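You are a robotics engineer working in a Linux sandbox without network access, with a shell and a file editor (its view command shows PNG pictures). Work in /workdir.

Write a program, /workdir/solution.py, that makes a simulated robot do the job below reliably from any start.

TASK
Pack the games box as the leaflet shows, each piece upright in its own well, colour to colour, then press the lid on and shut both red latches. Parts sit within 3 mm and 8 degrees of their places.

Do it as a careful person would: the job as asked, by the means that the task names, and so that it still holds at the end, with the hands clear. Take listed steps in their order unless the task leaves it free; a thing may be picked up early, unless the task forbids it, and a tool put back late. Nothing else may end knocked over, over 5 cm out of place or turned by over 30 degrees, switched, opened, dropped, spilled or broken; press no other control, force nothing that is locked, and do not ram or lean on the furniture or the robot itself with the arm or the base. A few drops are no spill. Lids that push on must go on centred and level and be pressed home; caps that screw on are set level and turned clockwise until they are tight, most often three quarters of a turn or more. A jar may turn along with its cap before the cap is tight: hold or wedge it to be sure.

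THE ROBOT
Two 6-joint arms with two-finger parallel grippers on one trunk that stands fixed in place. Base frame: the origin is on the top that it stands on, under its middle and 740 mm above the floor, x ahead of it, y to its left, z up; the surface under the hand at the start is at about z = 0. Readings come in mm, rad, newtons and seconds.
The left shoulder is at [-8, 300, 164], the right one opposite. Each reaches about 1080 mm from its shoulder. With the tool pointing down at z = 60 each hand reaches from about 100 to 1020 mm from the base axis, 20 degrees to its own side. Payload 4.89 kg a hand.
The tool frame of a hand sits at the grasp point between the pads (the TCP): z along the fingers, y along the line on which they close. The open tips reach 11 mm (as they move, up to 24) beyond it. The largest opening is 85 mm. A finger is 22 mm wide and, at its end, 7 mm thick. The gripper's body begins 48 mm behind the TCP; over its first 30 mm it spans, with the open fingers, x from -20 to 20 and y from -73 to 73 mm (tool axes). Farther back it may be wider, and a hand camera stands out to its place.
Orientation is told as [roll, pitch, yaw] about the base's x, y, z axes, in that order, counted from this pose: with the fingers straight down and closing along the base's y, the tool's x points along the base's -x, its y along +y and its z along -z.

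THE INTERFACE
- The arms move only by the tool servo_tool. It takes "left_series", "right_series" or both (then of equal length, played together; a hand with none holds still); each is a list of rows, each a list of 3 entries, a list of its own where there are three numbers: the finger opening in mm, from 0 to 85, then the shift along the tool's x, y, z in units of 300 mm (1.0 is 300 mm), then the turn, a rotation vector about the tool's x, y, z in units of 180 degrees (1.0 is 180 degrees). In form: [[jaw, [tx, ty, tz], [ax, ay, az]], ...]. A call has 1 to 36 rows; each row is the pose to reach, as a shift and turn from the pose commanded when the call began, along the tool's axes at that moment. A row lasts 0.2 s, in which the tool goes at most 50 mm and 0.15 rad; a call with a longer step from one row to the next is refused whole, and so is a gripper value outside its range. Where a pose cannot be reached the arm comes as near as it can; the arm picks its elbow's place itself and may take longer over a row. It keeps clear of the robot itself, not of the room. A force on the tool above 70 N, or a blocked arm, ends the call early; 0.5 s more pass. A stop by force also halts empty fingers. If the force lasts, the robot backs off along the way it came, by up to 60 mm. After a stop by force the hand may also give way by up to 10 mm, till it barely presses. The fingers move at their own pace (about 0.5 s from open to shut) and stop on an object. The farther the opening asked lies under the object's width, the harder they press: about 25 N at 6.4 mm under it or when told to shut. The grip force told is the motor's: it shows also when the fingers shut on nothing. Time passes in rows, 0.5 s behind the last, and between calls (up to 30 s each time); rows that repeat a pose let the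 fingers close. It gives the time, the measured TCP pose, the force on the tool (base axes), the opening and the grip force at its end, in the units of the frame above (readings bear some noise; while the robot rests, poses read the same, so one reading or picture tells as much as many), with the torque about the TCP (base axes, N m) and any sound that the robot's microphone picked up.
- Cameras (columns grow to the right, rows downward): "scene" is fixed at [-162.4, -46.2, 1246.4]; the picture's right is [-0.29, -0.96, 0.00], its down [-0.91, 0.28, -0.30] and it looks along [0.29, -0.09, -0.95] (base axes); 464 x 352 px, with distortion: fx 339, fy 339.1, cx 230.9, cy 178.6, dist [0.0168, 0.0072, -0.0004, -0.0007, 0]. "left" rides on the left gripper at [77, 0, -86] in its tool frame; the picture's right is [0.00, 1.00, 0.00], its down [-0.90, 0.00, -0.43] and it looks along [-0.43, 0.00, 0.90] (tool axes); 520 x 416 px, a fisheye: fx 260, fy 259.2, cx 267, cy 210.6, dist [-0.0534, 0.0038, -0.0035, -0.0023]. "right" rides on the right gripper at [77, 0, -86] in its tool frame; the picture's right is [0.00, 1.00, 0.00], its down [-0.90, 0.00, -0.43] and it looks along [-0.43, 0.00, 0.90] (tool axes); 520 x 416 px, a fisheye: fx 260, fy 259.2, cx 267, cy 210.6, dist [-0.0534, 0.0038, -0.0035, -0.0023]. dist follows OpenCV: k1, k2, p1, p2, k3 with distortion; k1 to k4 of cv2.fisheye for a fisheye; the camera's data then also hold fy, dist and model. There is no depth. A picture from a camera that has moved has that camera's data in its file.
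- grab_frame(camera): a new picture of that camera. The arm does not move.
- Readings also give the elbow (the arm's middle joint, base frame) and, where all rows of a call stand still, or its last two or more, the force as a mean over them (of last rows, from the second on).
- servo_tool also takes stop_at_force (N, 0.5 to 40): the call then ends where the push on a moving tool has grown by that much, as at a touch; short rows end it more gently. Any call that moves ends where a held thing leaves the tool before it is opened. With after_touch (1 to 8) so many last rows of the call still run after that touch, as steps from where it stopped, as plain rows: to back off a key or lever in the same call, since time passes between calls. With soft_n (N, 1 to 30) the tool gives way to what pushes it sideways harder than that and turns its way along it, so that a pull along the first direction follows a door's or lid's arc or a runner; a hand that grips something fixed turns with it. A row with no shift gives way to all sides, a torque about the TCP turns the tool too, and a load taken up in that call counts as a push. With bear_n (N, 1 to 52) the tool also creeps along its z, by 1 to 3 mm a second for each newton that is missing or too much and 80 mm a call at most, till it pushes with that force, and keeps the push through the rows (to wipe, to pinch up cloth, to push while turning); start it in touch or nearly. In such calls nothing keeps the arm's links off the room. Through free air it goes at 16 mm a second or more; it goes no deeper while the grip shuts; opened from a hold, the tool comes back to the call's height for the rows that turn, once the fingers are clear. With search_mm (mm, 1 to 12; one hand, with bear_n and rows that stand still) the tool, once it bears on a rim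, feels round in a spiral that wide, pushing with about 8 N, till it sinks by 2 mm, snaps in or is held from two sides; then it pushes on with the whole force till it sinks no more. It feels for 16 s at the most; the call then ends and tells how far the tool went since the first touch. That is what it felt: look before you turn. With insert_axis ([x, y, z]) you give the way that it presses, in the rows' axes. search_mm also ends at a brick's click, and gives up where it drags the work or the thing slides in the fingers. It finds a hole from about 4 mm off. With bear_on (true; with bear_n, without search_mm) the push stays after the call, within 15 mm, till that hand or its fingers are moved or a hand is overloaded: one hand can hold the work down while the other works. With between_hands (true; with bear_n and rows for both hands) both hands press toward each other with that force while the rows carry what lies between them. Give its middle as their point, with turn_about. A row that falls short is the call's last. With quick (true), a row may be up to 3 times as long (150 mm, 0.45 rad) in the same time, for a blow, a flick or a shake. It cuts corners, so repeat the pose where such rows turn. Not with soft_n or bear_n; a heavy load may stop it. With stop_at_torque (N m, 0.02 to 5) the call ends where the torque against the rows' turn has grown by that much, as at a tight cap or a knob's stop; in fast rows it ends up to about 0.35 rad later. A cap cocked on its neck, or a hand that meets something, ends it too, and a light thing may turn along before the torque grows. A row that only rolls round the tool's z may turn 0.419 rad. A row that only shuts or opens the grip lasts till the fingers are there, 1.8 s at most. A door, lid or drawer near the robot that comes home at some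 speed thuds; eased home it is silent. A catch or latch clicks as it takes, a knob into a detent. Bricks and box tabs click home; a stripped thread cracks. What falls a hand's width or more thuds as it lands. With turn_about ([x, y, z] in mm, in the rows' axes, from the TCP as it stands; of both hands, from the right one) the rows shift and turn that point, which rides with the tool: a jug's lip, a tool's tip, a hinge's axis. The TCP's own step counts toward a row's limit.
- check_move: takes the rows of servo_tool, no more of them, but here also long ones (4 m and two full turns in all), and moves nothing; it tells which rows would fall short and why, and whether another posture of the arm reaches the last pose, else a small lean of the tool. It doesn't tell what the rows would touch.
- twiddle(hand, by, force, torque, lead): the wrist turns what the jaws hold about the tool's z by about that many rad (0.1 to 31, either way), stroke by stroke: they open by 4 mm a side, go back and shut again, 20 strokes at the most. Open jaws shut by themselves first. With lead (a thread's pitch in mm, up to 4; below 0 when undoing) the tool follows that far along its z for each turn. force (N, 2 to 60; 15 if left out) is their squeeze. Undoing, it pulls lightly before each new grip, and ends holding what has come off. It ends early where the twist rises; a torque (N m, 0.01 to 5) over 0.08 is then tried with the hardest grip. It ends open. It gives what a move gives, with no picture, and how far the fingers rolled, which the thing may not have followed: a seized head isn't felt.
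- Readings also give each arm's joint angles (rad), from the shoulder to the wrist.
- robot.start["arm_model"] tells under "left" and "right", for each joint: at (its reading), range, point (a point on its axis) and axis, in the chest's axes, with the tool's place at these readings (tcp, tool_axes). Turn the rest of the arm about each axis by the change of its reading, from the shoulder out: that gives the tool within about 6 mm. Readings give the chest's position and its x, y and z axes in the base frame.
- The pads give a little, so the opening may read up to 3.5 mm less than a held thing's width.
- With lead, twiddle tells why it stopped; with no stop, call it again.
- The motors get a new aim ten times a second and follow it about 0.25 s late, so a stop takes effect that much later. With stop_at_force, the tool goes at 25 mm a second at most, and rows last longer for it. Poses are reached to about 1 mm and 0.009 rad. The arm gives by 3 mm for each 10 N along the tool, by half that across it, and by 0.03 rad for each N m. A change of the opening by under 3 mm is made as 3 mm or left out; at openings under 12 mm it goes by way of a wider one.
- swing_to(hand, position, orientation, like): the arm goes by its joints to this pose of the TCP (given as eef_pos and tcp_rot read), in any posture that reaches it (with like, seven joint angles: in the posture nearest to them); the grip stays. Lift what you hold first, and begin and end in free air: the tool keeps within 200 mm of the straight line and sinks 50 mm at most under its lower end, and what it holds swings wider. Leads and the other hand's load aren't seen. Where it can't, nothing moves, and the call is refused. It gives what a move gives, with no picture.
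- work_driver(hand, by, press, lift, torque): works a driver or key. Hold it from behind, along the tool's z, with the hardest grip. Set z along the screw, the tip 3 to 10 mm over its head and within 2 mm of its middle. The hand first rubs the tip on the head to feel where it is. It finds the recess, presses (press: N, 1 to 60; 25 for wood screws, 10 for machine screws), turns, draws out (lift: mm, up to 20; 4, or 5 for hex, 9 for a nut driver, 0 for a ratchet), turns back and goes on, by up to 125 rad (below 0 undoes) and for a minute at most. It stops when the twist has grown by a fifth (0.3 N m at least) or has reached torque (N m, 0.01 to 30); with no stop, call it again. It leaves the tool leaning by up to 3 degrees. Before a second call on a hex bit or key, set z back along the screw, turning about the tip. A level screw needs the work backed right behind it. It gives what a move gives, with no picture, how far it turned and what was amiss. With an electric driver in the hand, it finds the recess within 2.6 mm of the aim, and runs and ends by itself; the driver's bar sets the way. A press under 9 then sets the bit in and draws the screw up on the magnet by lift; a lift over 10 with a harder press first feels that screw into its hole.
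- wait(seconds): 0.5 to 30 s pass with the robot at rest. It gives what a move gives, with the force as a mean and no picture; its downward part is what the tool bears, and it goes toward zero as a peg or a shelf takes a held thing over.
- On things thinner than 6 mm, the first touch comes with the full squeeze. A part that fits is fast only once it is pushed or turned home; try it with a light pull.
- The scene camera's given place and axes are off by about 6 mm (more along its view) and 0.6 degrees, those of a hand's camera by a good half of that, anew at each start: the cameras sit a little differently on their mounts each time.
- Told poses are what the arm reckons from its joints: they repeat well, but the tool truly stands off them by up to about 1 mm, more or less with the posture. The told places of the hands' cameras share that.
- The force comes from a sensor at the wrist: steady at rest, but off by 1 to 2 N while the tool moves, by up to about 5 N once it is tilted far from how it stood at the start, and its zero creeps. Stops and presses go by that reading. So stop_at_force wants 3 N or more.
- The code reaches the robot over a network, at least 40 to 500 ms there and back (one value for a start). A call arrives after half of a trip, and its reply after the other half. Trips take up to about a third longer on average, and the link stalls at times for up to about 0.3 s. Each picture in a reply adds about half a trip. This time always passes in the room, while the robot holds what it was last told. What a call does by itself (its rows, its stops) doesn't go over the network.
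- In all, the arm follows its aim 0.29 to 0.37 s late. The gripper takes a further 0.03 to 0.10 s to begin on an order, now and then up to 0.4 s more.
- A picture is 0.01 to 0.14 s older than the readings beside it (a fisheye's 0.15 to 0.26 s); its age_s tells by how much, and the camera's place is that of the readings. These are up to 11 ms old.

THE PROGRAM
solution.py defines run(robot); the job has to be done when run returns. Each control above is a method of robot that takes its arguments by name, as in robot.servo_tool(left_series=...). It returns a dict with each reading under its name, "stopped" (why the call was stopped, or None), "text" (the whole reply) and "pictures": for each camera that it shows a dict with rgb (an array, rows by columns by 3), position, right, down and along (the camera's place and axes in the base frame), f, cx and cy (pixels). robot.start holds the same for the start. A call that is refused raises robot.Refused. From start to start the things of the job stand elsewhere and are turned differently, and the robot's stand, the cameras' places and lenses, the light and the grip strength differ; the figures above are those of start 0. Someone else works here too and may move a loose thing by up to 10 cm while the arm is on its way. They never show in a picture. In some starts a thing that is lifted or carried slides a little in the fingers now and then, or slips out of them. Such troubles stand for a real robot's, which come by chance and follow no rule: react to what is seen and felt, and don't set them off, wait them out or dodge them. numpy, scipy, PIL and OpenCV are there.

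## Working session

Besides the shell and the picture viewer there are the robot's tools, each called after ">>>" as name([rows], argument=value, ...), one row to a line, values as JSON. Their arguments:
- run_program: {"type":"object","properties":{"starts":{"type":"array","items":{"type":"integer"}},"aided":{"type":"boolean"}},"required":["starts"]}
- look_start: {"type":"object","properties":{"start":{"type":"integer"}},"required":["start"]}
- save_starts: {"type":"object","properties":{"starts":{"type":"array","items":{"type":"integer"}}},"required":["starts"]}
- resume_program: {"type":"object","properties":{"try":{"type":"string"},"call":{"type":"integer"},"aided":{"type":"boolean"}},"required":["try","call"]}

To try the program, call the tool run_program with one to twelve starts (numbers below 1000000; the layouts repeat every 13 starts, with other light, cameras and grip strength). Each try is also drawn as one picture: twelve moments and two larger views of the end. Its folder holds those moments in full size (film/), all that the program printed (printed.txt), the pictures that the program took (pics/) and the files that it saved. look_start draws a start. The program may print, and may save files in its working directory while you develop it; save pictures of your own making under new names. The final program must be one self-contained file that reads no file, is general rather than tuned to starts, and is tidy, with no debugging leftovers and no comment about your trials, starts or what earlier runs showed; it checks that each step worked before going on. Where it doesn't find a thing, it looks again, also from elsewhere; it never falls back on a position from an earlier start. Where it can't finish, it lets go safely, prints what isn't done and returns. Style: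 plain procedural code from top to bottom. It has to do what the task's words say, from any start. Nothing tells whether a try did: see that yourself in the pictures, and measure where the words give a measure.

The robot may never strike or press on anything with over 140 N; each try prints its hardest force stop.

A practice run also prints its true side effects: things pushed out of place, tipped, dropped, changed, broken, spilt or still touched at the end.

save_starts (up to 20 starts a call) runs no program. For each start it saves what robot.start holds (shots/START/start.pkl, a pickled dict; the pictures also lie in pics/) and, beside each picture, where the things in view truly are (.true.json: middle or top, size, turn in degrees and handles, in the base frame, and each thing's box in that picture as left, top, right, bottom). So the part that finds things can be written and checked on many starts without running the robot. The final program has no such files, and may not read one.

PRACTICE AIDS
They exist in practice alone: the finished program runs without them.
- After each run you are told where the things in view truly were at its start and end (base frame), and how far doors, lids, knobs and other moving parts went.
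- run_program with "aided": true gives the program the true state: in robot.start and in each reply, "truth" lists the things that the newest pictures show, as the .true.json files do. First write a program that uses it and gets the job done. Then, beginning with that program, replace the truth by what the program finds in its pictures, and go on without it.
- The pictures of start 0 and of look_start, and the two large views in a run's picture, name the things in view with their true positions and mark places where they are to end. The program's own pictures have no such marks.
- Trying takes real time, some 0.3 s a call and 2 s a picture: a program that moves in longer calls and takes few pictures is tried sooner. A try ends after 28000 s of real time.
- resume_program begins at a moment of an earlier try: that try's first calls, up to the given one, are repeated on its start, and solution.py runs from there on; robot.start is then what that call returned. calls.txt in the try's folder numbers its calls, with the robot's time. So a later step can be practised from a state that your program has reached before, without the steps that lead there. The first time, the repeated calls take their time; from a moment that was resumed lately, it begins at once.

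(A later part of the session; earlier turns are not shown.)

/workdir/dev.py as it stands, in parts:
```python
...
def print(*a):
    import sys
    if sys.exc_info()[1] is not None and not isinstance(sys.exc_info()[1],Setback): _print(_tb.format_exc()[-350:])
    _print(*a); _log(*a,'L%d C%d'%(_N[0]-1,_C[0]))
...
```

```bash
cd /workdir && sed -n 900,1400p solution.py
```

```text
                    5 * (172 - roll), *barred], axis=0)

    def from_shoulder(places, upper_arm):
        away = places - shoulder
        ahead, across = (away * out[:, None]).sum(2), (away * inward[:, None]).sum(2)
        above = away[..., 2].clip(max=0 if upper_arm else None)
        return np.sqrt(ahead ** 2 + above ** 2 + (across - across.clip(0, ARM_OFFSET + 4 + 16 * upper_arm)) ** 2)

    bodies = [from_shoulder(np.stack([tips, palms, joint, arm[:, 3]], 1), False) - [116, 176, 154, 154],
              from_shoulder(points, True) - 64 - balls[:, 3],
              *(np.linalg.norm(np.stack([tips, palms], 1)[..., :2] - base, axis=2) - [131, 145]
                for base in BASE.values()),
              np.linalg.norm(np.stack([palms, wrists], 1)[..., :2] - MAST, axis=2) - [105, 90]]

    solids = solids + fixed_solids(hand)
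    rooms = [distance_to(solids, points) - balls[:, 3], distance_to(solids, arm) - 52, arm[..., 2] - 60,
             (points[..., 2] - balls[:, 3])[:, balls[:, 2] < -50]]
    return np.array([reach, np.hstack(bodies).min(1) + state["daring"], np.hstack(rooms).min(1)])


def clearance(hand, poses, opening, solids, load=None):
    return margins(hand, poses, opening, solids, load).min(0)


def unwound(hand, poses):
    """The same poses, with the yaw that the wrist reaches without passing its stop."""
    poses = np.array(poses, float)
    heading = arm_directions(hand, poses[..., :3] - HAND_LENGTH * tool_axes(poses)[..., 2])[0]
    poses[..., 3] = heading + wrap(poses[..., 3] - heading)
    return poses


def in_steps(corners, step, turn=7.5):
    """Poses along the straight lines through the corners, in steps no longer than given."""
    poses = []
    for a, b in zip(corners[:-1], corners[1:]):
        count = int(np.ceil(max(np.linalg.norm((b - a)[:3]) / step, np.linalg.norm((b - a)[3:]) / turn, 1)))
        poses += [a + (b - a) * k / count for k in range(1, count + 1)]
    return np.array(poses)


def routes(hand, start, goal, heights):
    """Ways up, across and down again: straight, or round the arm's base at various distances."""
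    ends = np.array([start[:2], goal[:2]]) - BASE[hand]
    radii, angles = np.hypot(*ends.T), np.arctan2(ends[:, 1], ends[:, 0])
    count = int(np.ceil(max(np.hypot(np.ptp(radii), radii.max() * np.ptp(angles)) / 36,
                            np.linalg.norm((goal - start)[3:]) / 7.4, 1)))
    t = np.linspace(0, 1, count + 1)
    low, high = sorted([start[2], goal[2]])
    levels = {max(height, end) for height in heights for end in (low, high)}
    for height in sorted(levels, key=lambda level: abs(level - high)):
        for bulge in (None, 0, 40, -60, 90, -150):
            across = start + t[:, None] * (goal - start)
            across[:, 2] = height
            if bulge is not None:
                radius = np.interp(t, [0, 1], radii) + bulge * np.sin(np.pi * t)
                angle = np.interp(t, [0, 1], angles)
                across[:, :2] = BASE[hand] + radius[:, None] * np.c_[np.cos(angle), np.sin(angle)]
            across = across[int(abs(height - start[2]) < 8):len(across) - (abs(height - goal[2]) < 8)]
            yield in_steps([start, *across, goal], 44)


def best_route(hand, start, goal, opening, solids, load=None, heights=(115, 130, 150, 210, 290, PARK_HEIGHT), keep=18):
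    """The first route that is as clear as can be asked for, else the clearest; and its room to the solids."""
    ends = unwound(hand, [start, goal])
    at_ends = margins(hand, ends, opening, solids, load)[:, None]
    best = (-np.inf,)
    for route in routes(hand, *ends, heights):
        poses = in_steps([ends[0], *route], 20)
        room = margins(hand, poses, opening, solids, load)
        from_ends = np.linalg.norm(poses[:, None, :3] - ends[:, :3], axis=2)
        wanted = np.minimum((at_ends + 0.06 * from_ends).min(2) - 2, [[6], [10], [keep]])
        best = max(best, ((room - wanted).min(), route, room[2].min()), key=lambda option: option[0])
        if best[0] >= 0:
            break
    return best[1:]


# ---------------------------------------------------------------- moving

def measured_frame(hand):
    reading = state["reading"]
    axes = Rotation.from_euler("xyz", reading[hand + "_tcp_rot"]).as_matrix() * [-1, 1, -1]
    return reading[hand + "_eef_pos"] + state["bias"][hand], axes


def measured_pose(hand):
    return unwound(hand, pose_of(measured_frame(hand)))


def measured_width(hand):
    return state["reading"][hand + "_width"]


def rows_for(hand, poses):
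    place, axes = measured_frame(hand)
    shifts = (poses[:, :3] - place) @ axes / 300
    turns = Rotation.from_matrix(axes.T @ tool_axes(poses)).as_rotvec() / np.pi
    return [[state["jaw"][hand], shift.tolist(), turn.tolist()] for shift, turn in zip(shifts, turns)]


def note_packed(name):
    state["packed"].append(name)
    state["upset"].discard(name)


def note_astray(name):
    state["things"][name] = well_frame(name)
    state["packed"].remove(name)
    state["upset"].add(name)


def note_fall():
    """The held thing has left the fingers; it has to be looked for from here on."""
    name, frame = state["held"], frame_of(state["held"])
    state["things"][name] = flat_frame(*frame[0][:2], min(frame[0][2], 0 if name in PIECES else 58), yaw_of(frame))
    state["upset"].add(name)
    state["held"] = None
    raise Setback(f"the {name} slipped out of the fingers")


def play(robot, hand, poses, checked=True, **options):
    """Run through the poses, one a row. Returns why the robot stopped early, or None."""
    poses = np.atleast_2d(poses)
    while len(poses):
        too_far = np.abs(poses[:36, 3:] - poses[0, 3:]).sum(1) > 165
        count = np.argmax(too_far) if too_far.any() else 36
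        series = {hand + "_series": rows_for(hand, poses[:count])}
        short = checked and re.search(r"fall short: row (\d+)", robot.check_move(**series)["text"])
        if short:
            state["barred"][hand].append(poses[int(short[1]) - 1])
            raise OutOfReach(f"the {hand} arm cannot go that way")
        state["reading"] = robot.servo_tool(**series, **options)
        stopped = state["reading"]["stopped"]
        if state["held"] and ("left the tool" in (stopped or "") or measured_width(hand) < 6):
            note_fall()
        if stopped:
            return stopped
        poses = poses[count:]
    return None


def slide(robot, hand, goal, step=30, **options):
    """Go straight to a pose nearby."""
    start = measured_pose(hand)
    goal = np.array(goal, float)
    goal[3] = start[3] + wrap(goal[3] - start[3])
    return play(robot, hand, in_steps([start, goal], step), **options)


def settle(robot, hand, goal, tolerance=0.35, tries=4):
    """Creep up on a pose: the joints stick a little, so one move seldom lands exactly."""
    for _ in range(tries):
        miss = measured_pose(hand) - goal
        if np.hypot(miss[0], miss[1]) < tolerance and abs(miss[2]) < 1 and abs(wrap(miss[3])) < 0.6:
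            return
        slide(robot, hand, goal, checked=False)


def set_jaw(robot, hand, opening):
    state["jaw"][hand] = float(opening)
    still = [state["jaw"][hand], [0, 0, 0], [0, 0, 0]]
    state["reading"] = robot.servo_tool(**{hand + "_series": [still, still]})


def travel(robot, hand, goal, opening=None, **route_options):
    """Go to a pose by a clear route, with what the hand carries."""
    if opening is not None:
        state["jaw"][hand] = float(opening)
    width = max(state["jaw"][hand], measured_width(hand))
    start, solids, load = measured_pose(hand), obstacles(), carried_balls()
    route, room = best_route(hand, start, goal, width, solids, load, **route_options)
    at_ends = margins(hand, [start, goal], width, solids, load)[2]
    if room < min(*at_ends, 3) - 3:
        hub = sweep_pose(hand, READY_HEADING)
        legs, rooms = zip(*(best_route(hand, a, b, width, solids, load) for a, b in ((start, hub), (hub, goal))))
        if min(rooms) > room:
            route, room = np.vstack(legs), min(rooms)
    if room < min(at_ends[0], 0) - 6:
        raise Setback("no clear route")
    stopped = play(robot, hand, np.vstack([route, route[-1]]))
    if stopped or np.linalg.norm(measured_pose(hand)[:3] - goal[:3]) > 6:
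        raise Setback(f"the {hand} hand did not arrive: {stopped}")


def sweep_pose(hand, heading):
    """The drawn-in pose of an arm that points this far to its own side."""
    place = about_z(SIDE[hand] * heading) @ [PARK_RADIUS, -SIDE[hand] * ARM_OFFSET, 0]
    return hand_pose(*(place[:2] + BASE[hand]), PARK_HEIGHT, SIDE[hand] * heading)


def heading_of(hand):
    """How far an arm points to its own side."""
    return wrap(SIDE[hand] * arm_directions(hand, measured_pose(hand)[:3])[0] - 60) + 60


def sweep(robot, headings):
    """Swing drawn-in arms round their bases. Returns why the robot stopped early, or None."""
    poses = {hand: [sweep_pose(hand, step) for step in np.linspace(heading_of(hand), heading, 28)]
             for hand, heading in headings.items()}
    state["reading"] = robot.servo_tool(**{hand + "_series": rows_for(hand, np.array(poses[hand])) for hand in poses})
    return state["reading"]["stopped"]


def use_hand(robot, hand):
    """Only one arm is over the table at a time; the other waits behind its base."""
    if state["hand"] == hand:
        return
    other = OTHER[hand]
    travel(robot, other, sweep_pose(other, max(heading_of(other), READY_HEADING)))
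    if state["hand"] is None:
        sweep(robot, {other: PARK_HEADING})
    elif sweep(robot, {other: PARK_HEADING, hand: READY_HEADING}):
        sweep(robot, {other: READY_HEADING, hand: PARK_HEADING})
        raise Setback("the arms could not change places")
    state["hand"] = hand


# ---------------------------------------------------------------- looking about

def viewpoints(hand, place, height, yaws, aside=0, back=0):
    """The clear poses, for these yaws, from which the camera looks down on a place."""
    offset = [0.25 * height - back, aside, 0]
    poses = np.array([hand_pose(*(place + about_z(yaw) @ offset)[:2], height, yaw) for yaw in yaws])
    return poses[clearance(hand, poses, 70, obstacles()) > 10]


def hand_for(name):
    """The hand that reaches farthest round a thing."""
    yaws = np.arange(0, 360, 30)
    return max(SIDE, key=lambda hand: len(viewpoints(hand, frame_of(name)[0], 135, yaws)) + 2 * (hand == state["hand"]))


def look_over(robot, hand, name):
    """Look at the whole of the box, or of what is in or on it, with its length across the picture."""
    yaw = yaw_of(frame_of(name))
    poses = viewpoints(hand, frame_of(name)[0], 180, [yaw - 90, yaw + 90, yaw, yaw + 180])[:2]
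    if not len(poses):
        raise Setback(f"no clear view of the {name}")
    effort = np.abs(unwound(hand, poses)[:, 3] - measured_pose(hand)[3]) + 9 * np.abs(wrap(poses[:, 3] - yaw - 90, 180))
    travel(robot, hand, poses[effort.argmin()], opening=None if state["held"] else max(state["jaw"][hand], 60))
    return look(robot, hand)


def survey_views(robot, hand):
    use_hand(robot, hand)
    for x, y, yaw in SURVEY[hand]:
        travel(robot, hand, hand_pose(x, y, SURVEY_HEIGHT, yaw, 15), heights=[SURVEY_HEIGHT])
        yield look(robot, hand)


def search(robot, name):
    """Look for a thing round its last known place, then all over the table."""
    hand, views = state["hand"], []
    if name in state["things"]:
        for pose in viewpoints(hand, frame_of(name)[0], 220, measured_pose(hand)[3] + np.array([0, 120, -120])):
            travel(robot, hand, pose, opening=70)
            views.append(look(robot, hand))
            if find(name, views):
                return
    for hand in (hand, OTHER[hand]):
        use_hand(robot, hand)
        stops = np.array([hand_pose(x, y, 200, yaw, 10) for x, y in SEARCH_PLACES for yaw in (0, 90, -90, 180)])
        rooms = np.where(stops[:, 1] * SIDE[hand] < 200, clearance(hand, stops, state["jaw"][hand], obstacles()), 0)
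        for choices, room in zip(stops.reshape(-1, 4, 6), rooms.reshape(-1, 4)):
            if room.max() > 15:
                travel(robot, hand, choices[np.argmax(room > 15)])
                views.append(look(robot, hand))
                if find(name, views if name == "leaflet" else views[-2:]):
                    return
    raise Setback(f"the {name} is nowhere to be seen")


def stands_round(hand, name):
    """Clear poses with a plain view of a thing, in the order of their yaws; close ones, if there are enough."""
    middle, stands = middle_of(name, frame_of(name)), {}
    close = [(70, 50), (100, 50), (130, 50)] if name in PIECES else [(190, 50)]
    for height, back in close + [(130, 0), (130, 110), (150, -40), (220, 0), (220, 130)]:
        if (height, back) not in close and len(stands) > 5:
            break
        for pose in viewpoints(hand, middle, height, np.arange(0, 360, 15), back=back):
            camera = to_base(tool_frame(pose), CAMERA_PLACE)
            if name not in PIECES or open_line(middle + [0, 0, 8], camera, obstacles(name)):
                stands.setdefault(pose[3], unwound(hand, pose))
    return sorted(stands.values(), key=lambda pose: pose[3])


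def examine(robot, name):
    """Find a thing that may have fallen or been moved, and learn from several sides how it lies."""
    state["examined"].append(name)
    if state["examined"].count(name) > EXAMINATIONS:
        raise Setback(f"the {name} cannot be put right")
    search(robot, name)
    hand = hand_for(name)
    if not stands_round(hand, name):
        hand = OTHER[hand]
    stands, views = stands_round(hand, name), []
    if not stands:
        raise Setback(f"no clear view of the {name}")
    bring_in(robot, hand)
    for index in np.unique((np.arange(0.5, 4) * len(stands) / 4).astype(int)):
        travel(robot, hand, stands[index], opening=70)
        views.append(look(robot, hand))
    if not find_fallen(name, views, within=45):
        raise Setback(f"it is not clear how the {name} lies")


def observe(robot, hand, name):
    """Get an exact frame of the insert, box or lid, wherever it now is. Returns the view."""
    for _ in range(3):
        bring_in(robot, hand)
        believed = frame_of(name)
        view = look_over(robot, hand, name)
        if not seen_again(view, name):
            search(robot, name)
        elif gap_between(believed, frame_of(name)) < 15:
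            state["upset"].discard(name)
            return view
    raise Setback(f"the {name} could not be measured")


def bring_in(robot, hand):
    """Put a hand to work; the first time, learn how its camera sits from views of the insert."""
    use_hand(robot, hand)
    if hand in state["calibrated"]:
        return
    insert = frame_of("insert")
    yaws = arm_directions(hand, insert[0])[0] + np.arange(-120, 121, 20)
    around = viewpoints(hand, insert[0], 135, yaws)
    if len(around) < 4:
        raise Setback(f"the {hand} hand cannot look at the insert")
    sides = [viewpoints(hand, insert[0], 135, [around[len(around) // 2][3]], aside) for aside in (-40, 40)]
    views = []
    for pose in np.vstack([around[0], *sides, around[-1]]):
        travel(robot, hand, pose, opening=70)
        views.append(look(robot, hand))
    mount, insert, support = mount_from(views, insert)
    if support < 0.55 or np.linalg.norm(mount[:3]) > 25:
        search(robot, "insert")
        raise Setback(f"the {hand} camera's views of the insert disagree")
    state["mount"][hand], state["things"]["insert"] = mount, insert
    state["calibrated"].add(hand)


# ---------------------------------------------------------------- taking and setting down

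def alike_frames(name, frame):
    """The frames in which a thing fills the same place."""
    return [turned(frame, turn) for turn in range(0, 360, SYMMETRY.get(kind_of(name), 15))]


def width_across(name, axis):
    """How wide a thing is between fingers that close along one of its own axes."""
    if axis == 2 or axis == 0 and name == "card pack":
        return 2 * half_sizes(name)[axis]
    return GRIPS[kind_of(name)][0]


def bearing_of(name, grip):
    """How nearly the fingers close along each of a held thing's axes."""
    x, y, z = np.abs(grip[1][1])
    return np.array([x, y, z] if kind_of(name) in SYMMETRY else [0, np.hypot(x, y), z])


def is_askew(name, grip):
    return name in PIECES and bearing_of(name, grip).max() < 0.95


def width_in(name, grip):
    bearing = bearing_of(name, grip)
    return 2 * bearing @ half_sizes(name) if is_askew(name, grip) else width_across(name, bearing.argmax())


def grips_from_above(name):
    """The ways to take a thing from its top: (pose, width, what speaks against it)."""
    _, tips, leeway = GRIPS[kind_of(name)]
    for turn in range(0, 360, 90 if name == "card pack" else SYMMETRY.get(kind_of(name), 15)):
        frame = compose(frame_of(name), flat_frame(0, 0, 0, turn))
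        by_ends = name == "card pack" and turn % 180 > 0
        width = width_across(name, 0 if by_ends else 1)
        for offset in {(5 if by_ends else leeway) * share for share in (0, -0.4, 0.4, -1, 1)}:
            for lean in (0, 12, 22, 30, -12, -22) if name in PIECES else [0]:
                height = tips + tip_drop(width, lean)
                ahead = offset + (height - SIZES[kind_of(name)][2] + 6) * np.tan(np.radians(lean))
                pose = pose_of(compose(frame, tool_frame(hand_pose(ahead, 0, height, 0, lean))))
                yield pose, width, 0.5 * abs(lean) + 6 * abs(offset) / max(leeway, 1) + 6 * by_ends


def grips_on_fallen(name):
    """The ways to take a piece that is not on its foot: near one end, a pad's corner close to the table."""
    frame, half = frame_of(name), half_sizes(name)
    inverted, floor = tilt_of(frame) > 135, max(levels_under(name, middle_of(name, frame)))
    depth = min(GRIPS[kind_of(name)][0] / 2, half[1]) - 1.5
    for axis, side, inset in product(np.nonzero(np.abs(frame[1][2]) < 0.3)[0], (1, -1), (7, 14)):
        width = width_across(name, axis)
        point = to_base(frame, [0, 0, half[2] if axis == 2 else inset if inverted else 2 * half[2] - inset])
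        yaw = np.degrees(np.arctan2(-side * frame[1][0, axis], side * frame[1][1, axis]))
        for lean in (0, 12, -12, -22, -30, -38, -45, 45, 52, 60, 68) if inset == 7 else (0, 12, -12):
            lying = lean - 90 * np.sign(lean) if inverted and abs(lean) > 20 else lean
            aside = -6 * np.clip(lying / 30, -1, 1)
            reach = (depth - (11 - abs(aside)) * abs(np.sin(np.radians(lying)))) / np.cos(np.radians(lying))
            pose = hand_pose(0, 0, 0, yaw, lean)
            pose[:3] = point - tool_axes(pose) @ [aside, 0, tip_reach(width) - min(reach, 11)]
            pose[2] = max(pose[2], floor + 1 + tip_drop(width, lean))
            yield pose, width, 6 * (axis == 2) + 0.1 * abs(wrap(lean, 90)) + 0.5 * (inset - 7)


def grips_askew(name):
    """Rough ways to take a fallen piece by its middle, good enough to carry it into the open."""
    frame = frame_of(name)
    middle = middle_of(name, frame)
    tips = max(max(levels_under(name, middle)) + 1, middle[2] - 8)
    for yaw, lean in product(range(0, 360, 10), (0, 20, 40, -20)):
        axes = tool_axes(hand_pose(0, 0, 0, yaw, lean))
        grip = relative((middle, axes), frame)
        width, squareness = width_in(name, grip), bearing_of(name, grip).max()
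        if is_askew(name, grip) and squareness > 0.78 and width < 68:
            place = middle - (tip_reach(width) - 6) * axes[:, 2]
            yield hand_pose(*place[:2], tips + tip_drop(width, lean), yaw, lean), width, 60 - 50 * squareness


def grips_on(name):
    """The ways to take a thing, as rows: pose, opening beforehand, and what speaks against it."""
    fallen = name in PIECES and tilt_of(frame_of(name)) > 1
    grips = [*grips_on_fallen(name), *grips_askew(name)] if fallen else list(grips_from_above(name))
    return np.array([[*pose, round(width) + spare, drawback + SPARE - spare]
                     for spare in (SPARE, RELEASE) for pose, width, drawback in grips]).reshape(-1, 8)


def room_above(hand, poses, opening, solids, load=None):
    """The room at each pose and on the way down to it."""
    return np.min([clearance(hand, shifted(poses, z=up), opening, solids, load) for up in (0, 20, HOVER)], axis=0)


def best_goal(hand, name, grip, goals):
    """Of the goals for a thing held so, the one with most room and the best view: (merit, goal)."""
    poses = np.array([pose_for(goal, grip) for goal in goals])
    now = pose_for(frame_of(name), grip)
    usual, leeway = (now[4:], 3) if is_askew(name, grip) else ([12, 0], [62, 15])
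    possible = np.nonzero((np.abs(poses[:, 4:] - usual) < leeway).all(1))[0]
    if not len(possible):
        return -np.inf, goals[0]
    poses = poses[possible]
    load = moved_balls(grip, balls_of(name)) if name not in PIECES else None
    solids = obstacles(name) if name in PIECES else obstacles(name, "box", "insert", *state["packed"])
    room = room_above(hand, poses, width_in(name, grip) + RELEASE, solids, load)
    cameras = poses[:, :3] + tool_axes(poses) @ CAMERA_PLACE
    merit = np.minimum(room, 7) - 0.02 * np.linalg.norm((cameras - frame_of("box")[0])[:, :2], axis=1)
    merit -= 0.01 * np.abs(wrap(poses[:, 3] - now[3]))
    merit[room < 1.5] = -np.inf
    return merit.max(), goals[possible[merit.argmax()]]


def best_grip(name, goals):
    """The hand, pose and opening for taking a thing that leave most room, here and at one of its goals."""
    grips = grips_on(name)
    solids = [part for part in obstacles(name, *(["box"] if name == "lid" else []))
              if distance_to([part], frame_of(name)[0][None])[0] < 350]
    options = []
    for hand in SIDE:
        stretch = 0.04 * max(np.linalg.norm(frame_of(name)[0][:2] - BASE[hand]) - 600, 0)
        for opening in set(grips[:, 6]):
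            poses, drawbacks = grips[grips[:, 6] == opening, :6], grips[grips[:, 6] == opening, 7]
            room = room_above(hand, poses, opening, solids)
            turns = np.abs(unwound(hand, poses)[:, 3] - measured_pose(hand)[3])
            merits = np.minimum(2 * room, 12 + room / 2).clip(max=18) - drawbacks - stretch
            merits -= 0.015 * turns if hand == state["hand"] else 7
            options += [(merit, hand, pose, opening) for merit, pose in zip(merits[room > 1.5], poses[room > 1.5])]
    best = (-np.inf,)
    for merit, hand, pose, opening in sorted(options, key=lambda option: -option[0])[:400]:
        if merit + 6 < best[0]:
            break
        merit += best_goal(hand, name, relative(tool_frame(pose), frame_of(name)), goals)[0]
        if merit > best[0]:
            best = (merit, hand, pose, opening)
    return best[1:]


def plan_grip(name, goals):
    """The best grip; if there is none, the arm may come nearer to the robot's body, as far as the robot allows."""
    while not (plan := best_grip(name, goals)):
        if state["daring"] >= DARING:
            state["upset"].add(name)
            raise Setback(f"no room to take the {name}")
        state["daring"] += 10
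    return plan


def lower(robot, hand, pose, last, force=3.0):
    """Go down to a pose, exactly over it for the last mm and up to a touch. Returns the height left."""
    if not slide(robot, hand, shifted(pose, z=last), step=5, stop_at_force=force + 2):
        settle(robot, hand, shifted(pose, z=last))
        slide(robot, hand, shifted(pose, z=-3), step=1.2, stop_at_force=force)
    return measured_pose(hand)[2] - pose[2]


def ease_in(robot, hand, pose, last, force):
    """Lower the held thing into its place; if it catches on the rim, feel for the way in. Returns the height left."""
    height = lower(robot, hand, pose, last, force / 2)
    if height > 1.5:
        slide(robot, hand, shifted(pose, z=-1), step=1.2, stop_at_force=force)
```

```bash
cd /workdir && sed -n 1400,1932p solution.py
```

```text
        slide(robot, hand, shifted(pose, z=-1), step=1.2, stop_at_force=force)
    if measured_pose(hand)[2] - pose[2] > 1.5:
        still, down = [[0, [0, 0, 0], [0, 0, 0]]] * 3, (measured_frame(hand)[1].T @ [0, 0, -1]).tolist()
        state["reading"] = robot.servo_tool(**{hand + "_series": still}, bear_n=force, search_mm=4, insert_axis=down)
    return measured_pose(hand)[2] - pose[2]


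def rise(robot, hand, height):
    slide(robot, hand, shifted(measured_pose(hand), z=height), step=15, checked=False)


def holds(hand, name, grip):
    if is_askew(name, grip):
        return measured_width(hand) > 8
    return abs(measured_width(hand) - width_in(name, grip) + 0.5) < 3


def lift_out(robot, hand, height):
    """Raise the held thing; if it stands under or against something, draw it aside first."""
    name = state["held"]
    pose, frame = measured_pose(hand), state["things"][name]
    balls = moved_balls(frame, balls_of(name))
    shifts = np.array([about_z(angle) @ [length, 0, 0] for length in range(0, 21, 5) for angle in range(0, 360, 30)])
    rising = balls[:, :3] + shifts[:, None, None] + np.arange(0, 61, 10)[:, None, None] * [0, 0, 1]
    room = np.minimum((distance_to(obstacles() + robot_feet(), rising) - balls[:, 3]).min((1, 2)),
                      room_above(hand, pose + np.pad(shifts, ((0, 0), (0, 3))), measured_width(hand), obstacles()))
    on_table = tilt_of(frame) < 1 and frame[0][2] < 3
    wanted = 3 if name in PIECES else 12 if on_table else -np.inf
    shift = shifts[np.argmax(np.minimum(room, wanted) - 0.1 * np.linalg.norm(shifts, axis=1))]
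    if shift.any():
        slide(robot, hand, shifted(pose, *shift[:2], 0.7), step=4)
    if on_table or name in PIECES:
        state["origins"][name] = (frame[0] + shift, frame[1])
    rise(robot, hand, height)


def take(robot, name, goals):
    """Look at a thing from just above and shut the fingers on it. Returns the hand."""
    hover = 100 if name == "lid" else HOVER
    hand, pose, opening = plan_grip(name, goals)
    for _ in range(5):
        bring_in(robot, hand)
        travel(robot, hand, shifted(pose, z=hover), opening)
        view = look(robot, hand)
        if name not in state["upset"] and not seen_again(view, name):
            state["upset"].add(name)
            raise Setback(f"the {name} is not to be seen in its place")
        for other in PIECES.keys() - {name, *state["packed"], *state["upset"]}:
            if gap_between(frame_of(other), frame_of(name)) < 150:
                seen_again(view, other)
        aimed_hand, aimed = hand, pose
        hand, pose, opening = plan_grip(name, goals)
        if hand == aimed_hand and np.linalg.norm([*(pose - aimed)[:3], *wrap(pose - aimed)[3:]]) < 12:
            break
    else:
        raise Setback(f"the {name} does not stay in one place")
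    state["upset"].add(name)
    state["jaw"][hand] = float(opening)
    slide(robot, hand, shifted(pose, z=hover))
    if slide(robot, hand, pose, step=5, stop_at_force=5):
        if measured_pose(hand)[2] > pose[2] + 3:
            raise Setback(f"the fingers met something over the {name}")
        pose[2] = measured_pose(hand)[2] + 1
    settle(robot, hand, pose)
    if np.linalg.norm(measured_pose(hand)[:3] - pose[:3]) > 2.5:
        raise Setback(f"the fingers did not get round the {name}")
    set_jaw(robot, hand, 0)
    place, axes = relative(measured_frame(hand), frame_of(name))[0], relative(tool_frame(pose), frame_of(name))[1]
    place[1] = -(half_sizes(name)[2] * axes[1, 2])
    if not holds(hand, name, (place, axes)):
        set_jaw(robot, hand, opening)
        raise Setback(f"the fingers missed the {name}")
    state.update(held=name, grip=(place, axes))
    return hand


def release(robot, hand, frame, height=HOVER):
    """Let go of the thing, which now rests in this frame, and go up from it."""
    name = state["held"]
    set_jaw(robot, hand, width_in(name, state["grip"]) + RELEASE)
    state["things"][name], state["held"] = frame, None
    rise(robot, hand, height)


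def set_down(robot, hand, goal):
    """Carry the held thing to a goal in the open, and leave it there."""
    pose = pose_for(goal, state["grip"])
    if gap_between(frame_of(state["held"]), goal) > 5 or np.abs(wrap(pose - measured_pose(hand))[3:]).max() > 3:
        travel(robot, hand, shifted(pose, z=30))
    lower(robot, hand, pose, 12)
    release(robot, hand, goal)


def let_go(robot):
    """After a setback: put back what the hand still holds, and lift the hand clear."""
    hand = state["hand"]
    if hand is None:
        return
    state["reading"] = robot.wait(seconds=1)
    if state["held"]:
        set_down(robot, hand, state["origins"].get(state["held"]) or frame_of(state["held"]))
    rise(robot, hand, max(150 - measured_pose(hand)[2], 0))


def free_places(name):
    """A few places on the table, well within reach, with most room around them."""
    places = np.mgrid[180:520:20, -360:380:20, 0:1].reshape(3, -1).T.astype(float)
    room = distance_to(obstacles(name) + robot_feet(), places + [0, 0, 20])
    merit = np.minimum(room, 130) - 0.05 * np.linalg.norm(places - frame_of(name)[0], axis=1)
    chosen = []
    for place in places[room > 45][np.argsort(-merit[room > 45])]:
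        if len(chosen) < 3 and all(np.linalg.norm(place - other) > 70 for other in chosen):
            chosen.append(place)
    return chosen


def push_free(robot, name):
    """With shut fingers, push a piece that they cannot get round over the table to where it has more room."""
    frame, solids = frame_of(name), obstacles(name)
    middle, balls = middle_of(name, frame), moved_balls(frame, balls_of(name))
    options = []
    for angle in range(0, 360, 30) if levels_under(name, middle) == [0] else ():
        way = about_z(angle)[:, 0]
        path = balls[:, :3] + np.arange(0, 41, 10)[:, None, None] * way
        room = (distance_to(solids + robot_feet(), path) - balls[:, 3]).min(1)
        behind = middle - way * (((middle - balls[:, :3]) @ way + balls[:, 3]).max() + 14)
        starts = np.array([hand_pose(*behind[:2], 2 + tip_drop(0, lean), angle + turn, lean)
                           for turn in range(0, 360, 90) for lean in (0, 25, 50, -25)])
        starts[:, :2] -= tip_reach(0) * tool_axes(starts)[:, :2, 2]
        for hand in SIDE:
            hand_room = room_above(hand, starts, 0, obstacles())
            for step in range(1, len(room)):
                ends = shifted(starts, *way * (10 * step + 5))
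                hand_room = np.minimum(hand_room, room_above(hand, ends, 0, solids))
                if room[:step + 1].min() > min(room[0], 0) - 2 and hand_room.max() > 1:
                    best = np.argmax(np.minimum(hand_room, 6) - 0.01 * np.abs(starts[:, 4]))
                    merit = room[step] + step + (hand == state["hand"]) - 0.1 * abs(starts[best, 4])
                    options.append((merit, hand, starts[best], ends[best]))
    if not options:
        raise Setback(f"no room to take or push the {name}")
    _, hand, start, end = max(options, key=lambda option: option[0])
    bring_in(robot, hand)
    travel(robot, hand, shifted(start, z=HOVER), opening=0)
    if not slide(robot, hand, start, step=5, stop_at_force=4):
        slide(robot, hand, end, step=4, stop_at_force=4)
    rise(robot, hand, HOVER)


def open_goals(name):
    """The stances in the open, as nearly upright as can be, to which one grip can bring a piece."""
    places, half = free_places(name), half_sizes(name)
    choices = [[frame for place in places for frame in resting_frames(name, place, tilt, 30)] for tilt in (0, 90, 180)]
    choices.append([resting_frame(half, place, about_z(turn) @ frame_of(name)[1])
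                    for place in places for turn in range(0, 360, 30)])
    for daring in sorted({state["daring"], DARING}):
        state["daring"] = daring
        for goals in choices:
            if goals and best_grip(name, goals):
                return goals
    return []


def in_the_way(name):
    """A standing piece that alone keeps the fingers from this one, and can itself be taken."""
    for other in PIECES:
        near = gap_between(frame_of(other), frame_of(name)) < 70
        if near and other not in (name, *state["upset"]) and open_goals(other):
            frame = state["things"].pop(other)
            freed = open_goals(name)
            state["things"][other] = frame
            if freed:
                return other
    return None


def set_aside(robot, name):
    if name in state["packed"]:
        note_astray(name)
    goals = open_goals(name)
    hand = take(robot, name, goals)
    lift_out(robot, hand, 20)
    set_down(robot, hand, best_goal(hand, name, state["grip"], goals)[1])


def is_home(name):
    offset = to_local(well_frame(name), frame_of(name)[0])
    return np.hypot(*offset[:2]) < 2.5 and offset[2] < 3


def stand_up(robot, name):
    """Bring a piece that may have fallen back onto its foot, in a place from which it can be packed."""
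    for _ in range(6):
        examine(robot, name)
        roomy = distance_to(obstacles(name) + robot_feet(), middle_of(name, frame_of(name))) > 45
        upright = tilt_of(frame_of(name)) < 1
        if upright and (roomy or is_home(name) or best_grip(name, alike_frames(name, well_frame(name)))):
            return
        movable = name if open_goals(name) else in_the_way(name)
        if movable:
            set_aside(robot, movable)
        else:
            push_free(robot, name)
    raise Setback(f"the {name} does not stay on its foot")


# ---------------------------------------------------------------- the job

def find_everything(robot):
    views = []
    for hand in ("left", "right"):
        own = list(survey_views(robot, hand))
        state["table"][hand] = table_colour(own)
        views += own
    find("ball", views)
    for name in ("leaflet", "lid", "box", "insert", "card pack", *list(PIECES)[:-1]):
        if not find(name, views):
            search(robot, name)


def grip_seen(robot, hand):
    """Look whether the held thing has slid in the fingers, and correct the grip. Returns the view."""
    view, name, tool = look(robot, hand), state["held"], measured_frame(hand)
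    if not holds(hand, name, state["grip"]):
        raise Setback(f"the {name} is no longer held properly")
    if name not in PIECES:
        fits = [fit([view], name, frame_of(name), (15, 2, 10, 1, 20, 2), tool[1], reaches)
                for reaches in ((5, 3, 2), (16, 10, 5, 3, 2))]
        frame, support, _ = max(fits, key=lambda result: result[1])
        if support > 0.5:
            state["grip"] = relative(tool, frame)
    return view


def insert_offset(robot, hand):
    """Measure how far the insert lies off the middle of the box."""
    if not seen_again(observe(robot, hand, "insert"), "box"):
        raise Setback("the box is not to be seen round the insert")
    state["box_under_insert"] = relative(frame_of("insert"), frame_of("box"))
    return gap_between(frame_of("box"), frame_of("insert"))


def pack_insert(robot):
    if "insert" in state["upset"]:
        examine(robot, "insert")
    hand = hand_for("insert")
    bring_in(robot, hand)
    view = observe(robot, hand, "box")
    if label_end(view) > 0:
        state["things"]["box"] = turned(frame_of("box"), 180)
    goal = compose(frame_of("box"), flat_frame(0, 0, BOX_FLOOR, 0))
    hand = take(robot, "insert", [goal])
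    lift_out(robot, hand, 30)
    travel(robot, hand, shifted(pose_for(goal, state["grip"]), z=75))
    grip_seen(robot, hand)
    pose = pose_for(goal, state["grip"])
    slide(robot, hand, shifted(pose, z=70))
    if lower(robot, hand, pose, 12, force=4) > 3:
        raise Setback("the insert does not go down into the box")
    release(robot, hand, goal)
    if insert_offset(robot, hand) > 3:
        raise Setback("the insert is not in the middle of the box")
    state["origins"]["insert"] = None


def sits_in_well(view, name):
    frame, support, _ = fit([view], name, well_frame(name), (6, 6, 0, 0, 0, 0), reaches=(3, 2))
    return support > 0.4 and gap_between(frame, well_frame(name)) < 2.5


def fills_well(view, name):
    """Whether a piece's colour shows all the way up from its well."""
    radius, _, height, _ = SIZES[kind_of(name)]
    levels = {"pawn": (12, 34), "shaker": (20, 30)}.get(kind_of(name), [height])
    rings = [to_base(well_frame(name), disc(min(0.5 * radius, 5), level)) for level in levels]
    colours = colours_at(view, pixels(view, np.array(rings)))
    if name == "shaker":
        return np.median(colours.mean(2)) < 0.2
    return likeness(colours, PIECES[name][1]).mean(1).min() > 0.4


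def insert_seen(view):
    """Correct the frames of the insert and the box round it by a close view. Tells whether it shows."""
    seen = seen_again(view, "insert")
    state["things"]["box"] = compose(frame_of("insert"), state["box_under_insert"])
    return seen


def pose_in_well(name, turn):
    return pose_for(compose(well_frame(name), turn), state["grip"])


def pack_piece(robot, name):
    if name in state["upset"]:
        stand_up(robot, name)
        if is_home(name):
            note_packed(name)
            return
    hand = take(robot, name, alike_frames(name, well_frame(name)))
    lift_out(robot, hand, 20)
    turn = relative(well_frame(name), best_goal(hand, name, state["grip"], alike_frames(name, well_frame(name)))[1])
    travel(robot, hand, shifted(pose_in_well(name, turn), z=HOVER + 10))
    if not insert_seen(grip_seen(robot, hand)):
        if not insert_seen(look_over(robot, hand, "insert")):
            raise Setback("the insert is not to be seen")
        travel(robot, hand, shifted(pose_in_well(name, turn), z=HOVER + 10))
    pose = pose_in_well(name, turn)
    slide(robot, hand, shifted(pose, z=HOVER))
    if ease_in(robot, hand, pose, WELL_DEPTH + 3, force=6) > 7:
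        raise Setback(f"the {name} does not go into its well")
    release(robot, hand, well_frame(name), HOVER + 10)
    note_packed(name)
    view = look(robot, hand)
    if not insert_seen(view):
        view = observe(robot, hand, "insert")
    if not (sits_in_well(view, name) or fills_well(view, name)):
        note_astray(name)
        raise Setback(f"the {name} does not stand in its well")


def centre_insert(robot):
    """Slide the insert back to the middle of the box if the packing has nudged it aside."""
    if insert_offset(robot, state["hand"]) < INSERT_LEEWAY:
        return
    hand = take(robot, "insert", [frame_of("insert")])
    insert = state["things"]["insert"]
    goal = (to_base(insert, state["box_under_insert"][0] * [1, 1, 0]), insert[1])
    settle(robot, hand, shifted(pose_for(goal, state["grip"]), z=0.7))
    release(robot, hand, goal)
    if insert_offset(robot, hand) > INSERT_LEEWAY:
        raise Setback("the insert did not slide to the middle of the box")


def pack_pieces(robot):
    for name in PIECES:
        attempt(robot, pack_piece, name)
    attempt(robot, centre_insert)


def check_contents(robot):
    """Look over the packed insert with each camera, and pack whatever is not in its well."""
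    views = [observe(robot, hand, "insert") for hand in (OTHER[state["hand"]], state["hand"])]
    state["things"]["box"] = compose(frame_of("insert"), state["box_under_insert"])
    for name in PIECES:
        if name in state["packed"] and not any(fills_well(view, name) for view in views):
            note_astray(name)
    for name in PIECES:
        if name not in state["packed"]:
            pack_piece(robot, name)
    if gap_between(frame_of("box"), frame_of("insert")) > 3 and insert_offset(robot, state["hand"]) > 3:
        raise Setback("the insert is not in the middle of the box")


def put_lid_on(robot):
    seat = flat_frame(0, 0, LID_SEAT, 0)
    if "lid" in state["upset"]:
        examine(robot, "lid")
    if frame_of("lid")[0][2] < 3:
        observe(robot, plan_grip("lid", alike_frames("lid", compose(frame_of("box"), seat)))[0], "box")
    goals = alike_frames("lid", compose(frame_of("box"), seat))
    hand = take(robot, "lid", goals)
    lift_out(robot, hand, 15)
    goal = best_goal(hand, "lid", state["grip"], goals)[1]
    travel(robot, hand, shifted(pose_for(goal, state["grip"]), z=38), heights=(0, 140, 170, 210), keep=12)
    grip_seen(robot, hand)
    pose = pose_for(goal, state["grip"])
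    if ease_in(robot, hand, pose, 20, force=12) > 4:
        raise Setback("the lid does not go down onto the box")
    release(robot, hand, goal, 30)
    state["origins"]["lid"] = None
    state["upset"].discard("lid")


def roomiest(hand, place, yaw):
    """The better of the two opposite poses for pressing on the covered box with shut fingers."""
    poses = np.array([hand_pose(*place, yaw + turn) for turn in (0, 180)])
    room = room_above(hand, poses, 0, obstacles("lid", "box", "insert", *PIECES))
    return poses[np.argmax(np.minimum(room, 20) - 0.01 * np.abs(unwound(hand, poses)[:, 3] - measured_pose(hand)[3]))]


def press_lid(robot):
    hand, lid = state["hand"], frame_of("lid")
    pose = roomiest(hand, to_base(lid, [0, 0, STRAP_HEIGHT + tip_reach(0)]), yaw_of(lid))
    travel(robot, hand, shifted(pose, z=20), opening=0, heights=[0, 150])
    slide(robot, hand, shifted(pose, z=-12), step=1.5, stop_at_force=22)
    height = measured_pose(hand)[2] - pose[2]
    rise(robot, hand, 40)
    if height > 1.5:
        raise Setback("the lid is not home")
    state["box_home"] = frame_of("box")


def latch_stroke(box, end, aside, yaw):
    """The poses in which a finger's edge scoops a latch up and round, and pushes it home."""
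    hinge = latch_frame(box, end, 0)
    return np.array([hand_pose(*to_base(hinge, [out + 11, aside, up + 24]), yaw_of(hinge) + yaw)
                     for out, up in LATCH_PATH])


def plan_latch(box, end):
    """The best way to work one latch of a box that stands so: (room, hand, poses)."""
    solids = obstacles("box", "lid", "insert", *PIECES)
    options = []
    for hand in SIDE:
        for aside in (0, -20, 20):
            for yaw in (0, 180):
                poses = latch_stroke(box, end, aside, yaw)
                room = clearance(hand, np.vstack([shifted(poses[0], z=70), poses[::3]]), 20, solids).min()
                options.append((min(room, 12) - 0.1 * abs(aside) - 3 * (hand != state["hand"]), room, hand, poses))
    return max(options, key=lambda option: option[0])[1:]


def box_under_lid():
    return compose(frame_of("lid"), flat_frame(0, 0, -LID_SEAT, 0))


def drag_box(robot, shift):
    """Slide the covered box over the table by its lid's strap."""
    lid = frame_of("lid")
    goal = (lid[0] + shift, lid[1])
    hand = take(robot, "lid", [goal])
    slide(robot, hand, shifted(measured_pose(hand), *shift), step=4, stop_at_force=15)
    release(robot, hand, frame_of("lid"))
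    state["things"]["box"] = box_under_lid()


def make_room(robot, end):
    """Move the box by the least that lets a hand at a latch, and if possible at both."""
    box = frame_of("box")
    solids = obstacles("box", "lid", "insert", *PIECES) + robot_feet()
    shifts = [about_z(angle) @ [distance, 0, 0] for distance in range(10, 81, 10) for angle in range(0, 360, 45)]
    for ends in ((-1, 1), [end]):
        for shift in shifts:
            there = (box[0] + shift, box[1])
            balls = moved_balls(there, balls_of("box"))
            clear = (distance_to(solids, balls[:, :3]) > balls[:, 3]).all()
            if clear and all(plan_latch(there, side)[0] > 7 for side in ends):
                drag_box(robot, shift)
                return
    raise Setback("there is no room at the latches")


def latch_state(view, end):
    """Whether a latch is shut, raised or open, by how far its red hook reaches in over the lid."""
    reach = np.arange(-24, 4, 0.25)
    patch = np.stack(np.broadcast_arrays(reach, np.arange(-30, 31, 3)[:, None], HOOK_HEIGHT), -1)
    colours = colours_at(view, pixels(view, to_base(latch_frame(frame_of("box"), end, 0), patch))).mean(0)
    redness = colours @ [1, -0.5, -0.5]
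    redness -= redness[:12].mean()
    edge = reach[np.argmax(redness > max(0.5 * redness.max(), 0.08))] if redness.max() > 0.08 else 0
    return "shut" if edge < -13.9 else "raised" if edge < -7.5 else "open"


def raise_latch(robot, hand, poses):
    bring_in(robot, hand)
    travel(robot, hand, shifted(poses[0], z=70), opening=20)
    if slide(robot, hand, poses[0], step=5, stop_at_force=6):
        raise Setback("the fingers met something beside the latch")
    play(robot, hand, poses[1:], stop_at_force=8)
    slide(robot, hand, poses[-3])
    rise(robot, hand, 25)


def snap_latch(robot, end):
    """Bear on a raised latch's hook and roll it over its catch; a level push would only shove the box."""
    hand, hinge = state["hand"], latch_frame(frame_of("box"), end, 0)
    pose = roomiest(hand, to_base(hinge, [-0.5, 0, HOOK_HEIGHT + 5 + tip_reach(0)]), yaw_of(hinge))
    travel(robot, hand, shifted(pose, z=15), opening=0, heights=[0, 150])
    settle(robot, hand, pose)
    stroke = [shifted(pose, *(-inward * hinge[1][:, 0])) for inward in [0] * 6 + [1, 2, 3, 4, 5, 5.5, 5.5]]
    play(robot, hand, stroke, bear_n=8)
    rise(robot, hand, 30)


def shut_latches(robot):
    for _ in range(8):
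        view = observe(robot, state["hand"], "lid")
        state["things"]["box"] = box_under_lid()
        ends = {latch_state(view, end): end for end in (1, -1)}
        if "raised" in ends:
            snap_latch(robot, ends["raised"])
        elif "open" in ends:
            room, hand, poses = plan_latch(frame_of("box"), ends["open"])
            if room < 4:
                make_room(robot, ends["open"])
            else:
                raise_latch(robot, hand, poses)
        else:
            return
    raise Setback("a latch is still open")


def return_box(robot):
    """Slide the box back if it had to be moved for its latches."""
    for _ in range(3):
        shift = (state["box_home"][0] - frame_of("box")[0]) * [1, 1, 0]
        if np.linalg.norm(shift) < 20:
            return
        drag_box(robot, shift)
        shut_latches(robot)
    raise Setback("the box is not back in its place")


def attempt(robot, step, *details):
    """Do a step, with a few more goes if it meets a setback. Tells whether it worked."""
    goes, state["daring"] = GOES, 0
    while goes > 0:
        try:
            if goes < GOES or state["held"]:
                let_go(robot)
            step(robot, *details)
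            return True
        except Exception as trouble:
            print("Setback:", trouble)
            goes -= 0.25 if isinstance(trouble, OutOfReach) else 1
    return False


def run(robot):
    state.update(reading=robot.start, hand=None, held=None, things={}, origins={}, packed=[], upset=set(), examined=[],
                 table={}, calibrated=set(), jaw=dict.fromkeys(SIDE, 85.0), pictures=dict.fromkeys(SIDE, 0),
                 barred={hand: [] for hand in SIDE}, bias={hand: np.zeros(3) for hand in SIDE},
                 mount={hand: np.zeros(6) for hand in SIDE})
    steps = [("finding the things", find_everything), ("the insert", pack_insert), ("the pieces", pack_pieces),
             ("the check of the pieces", check_contents), ("the lid", put_lid_on), ("pressing the lid home", press_lid),
             ("the latches", shut_latches), ("sliding the box back", return_box)]
    while steps and attempt(robot, steps[0][1]):
        steps.pop(0)
    attempt(robot, let_go)
    if steps:
        unpacked = [name for name in PIECES if name not in state["packed"]]
        print("Not done:", ", ".join(unpacked + [label for label, _ in steps]))
    else:
        print("The box is packed, its lid is on and both latches are shut.")
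```

```bash
cd /workdir && python - <<'E'
import ast,re
src=open('solution.py').read()
t=ast.parse(src)
names=[]
for n in t.body:
    if isinstance(n,(ast.FunctionDef,ast.ClassDef)): names.append(n.name)
    elif isinstance(n,ast.Assign):
        for x in ast.walk(n.targets[0]):
            if isinstance(x,ast.Name): names.append(x.id)
    elif isinstance(n,(ast.Import,ast.ImportFrom)):
        names+= [a.asname or a.name for a in n.names]
print([n for n in names if len(re.findall(r'\b'+n+r'\b',src))<2])
print(re.findall(r'open\(|imwrite|pickle|truth|sleep',src))
E
md5sum solution.py; cp solution.py final_candidate.py
```

```text
['run']
[]
bdacd10adb8443ac9e8f75028e96821a  solution.py
```

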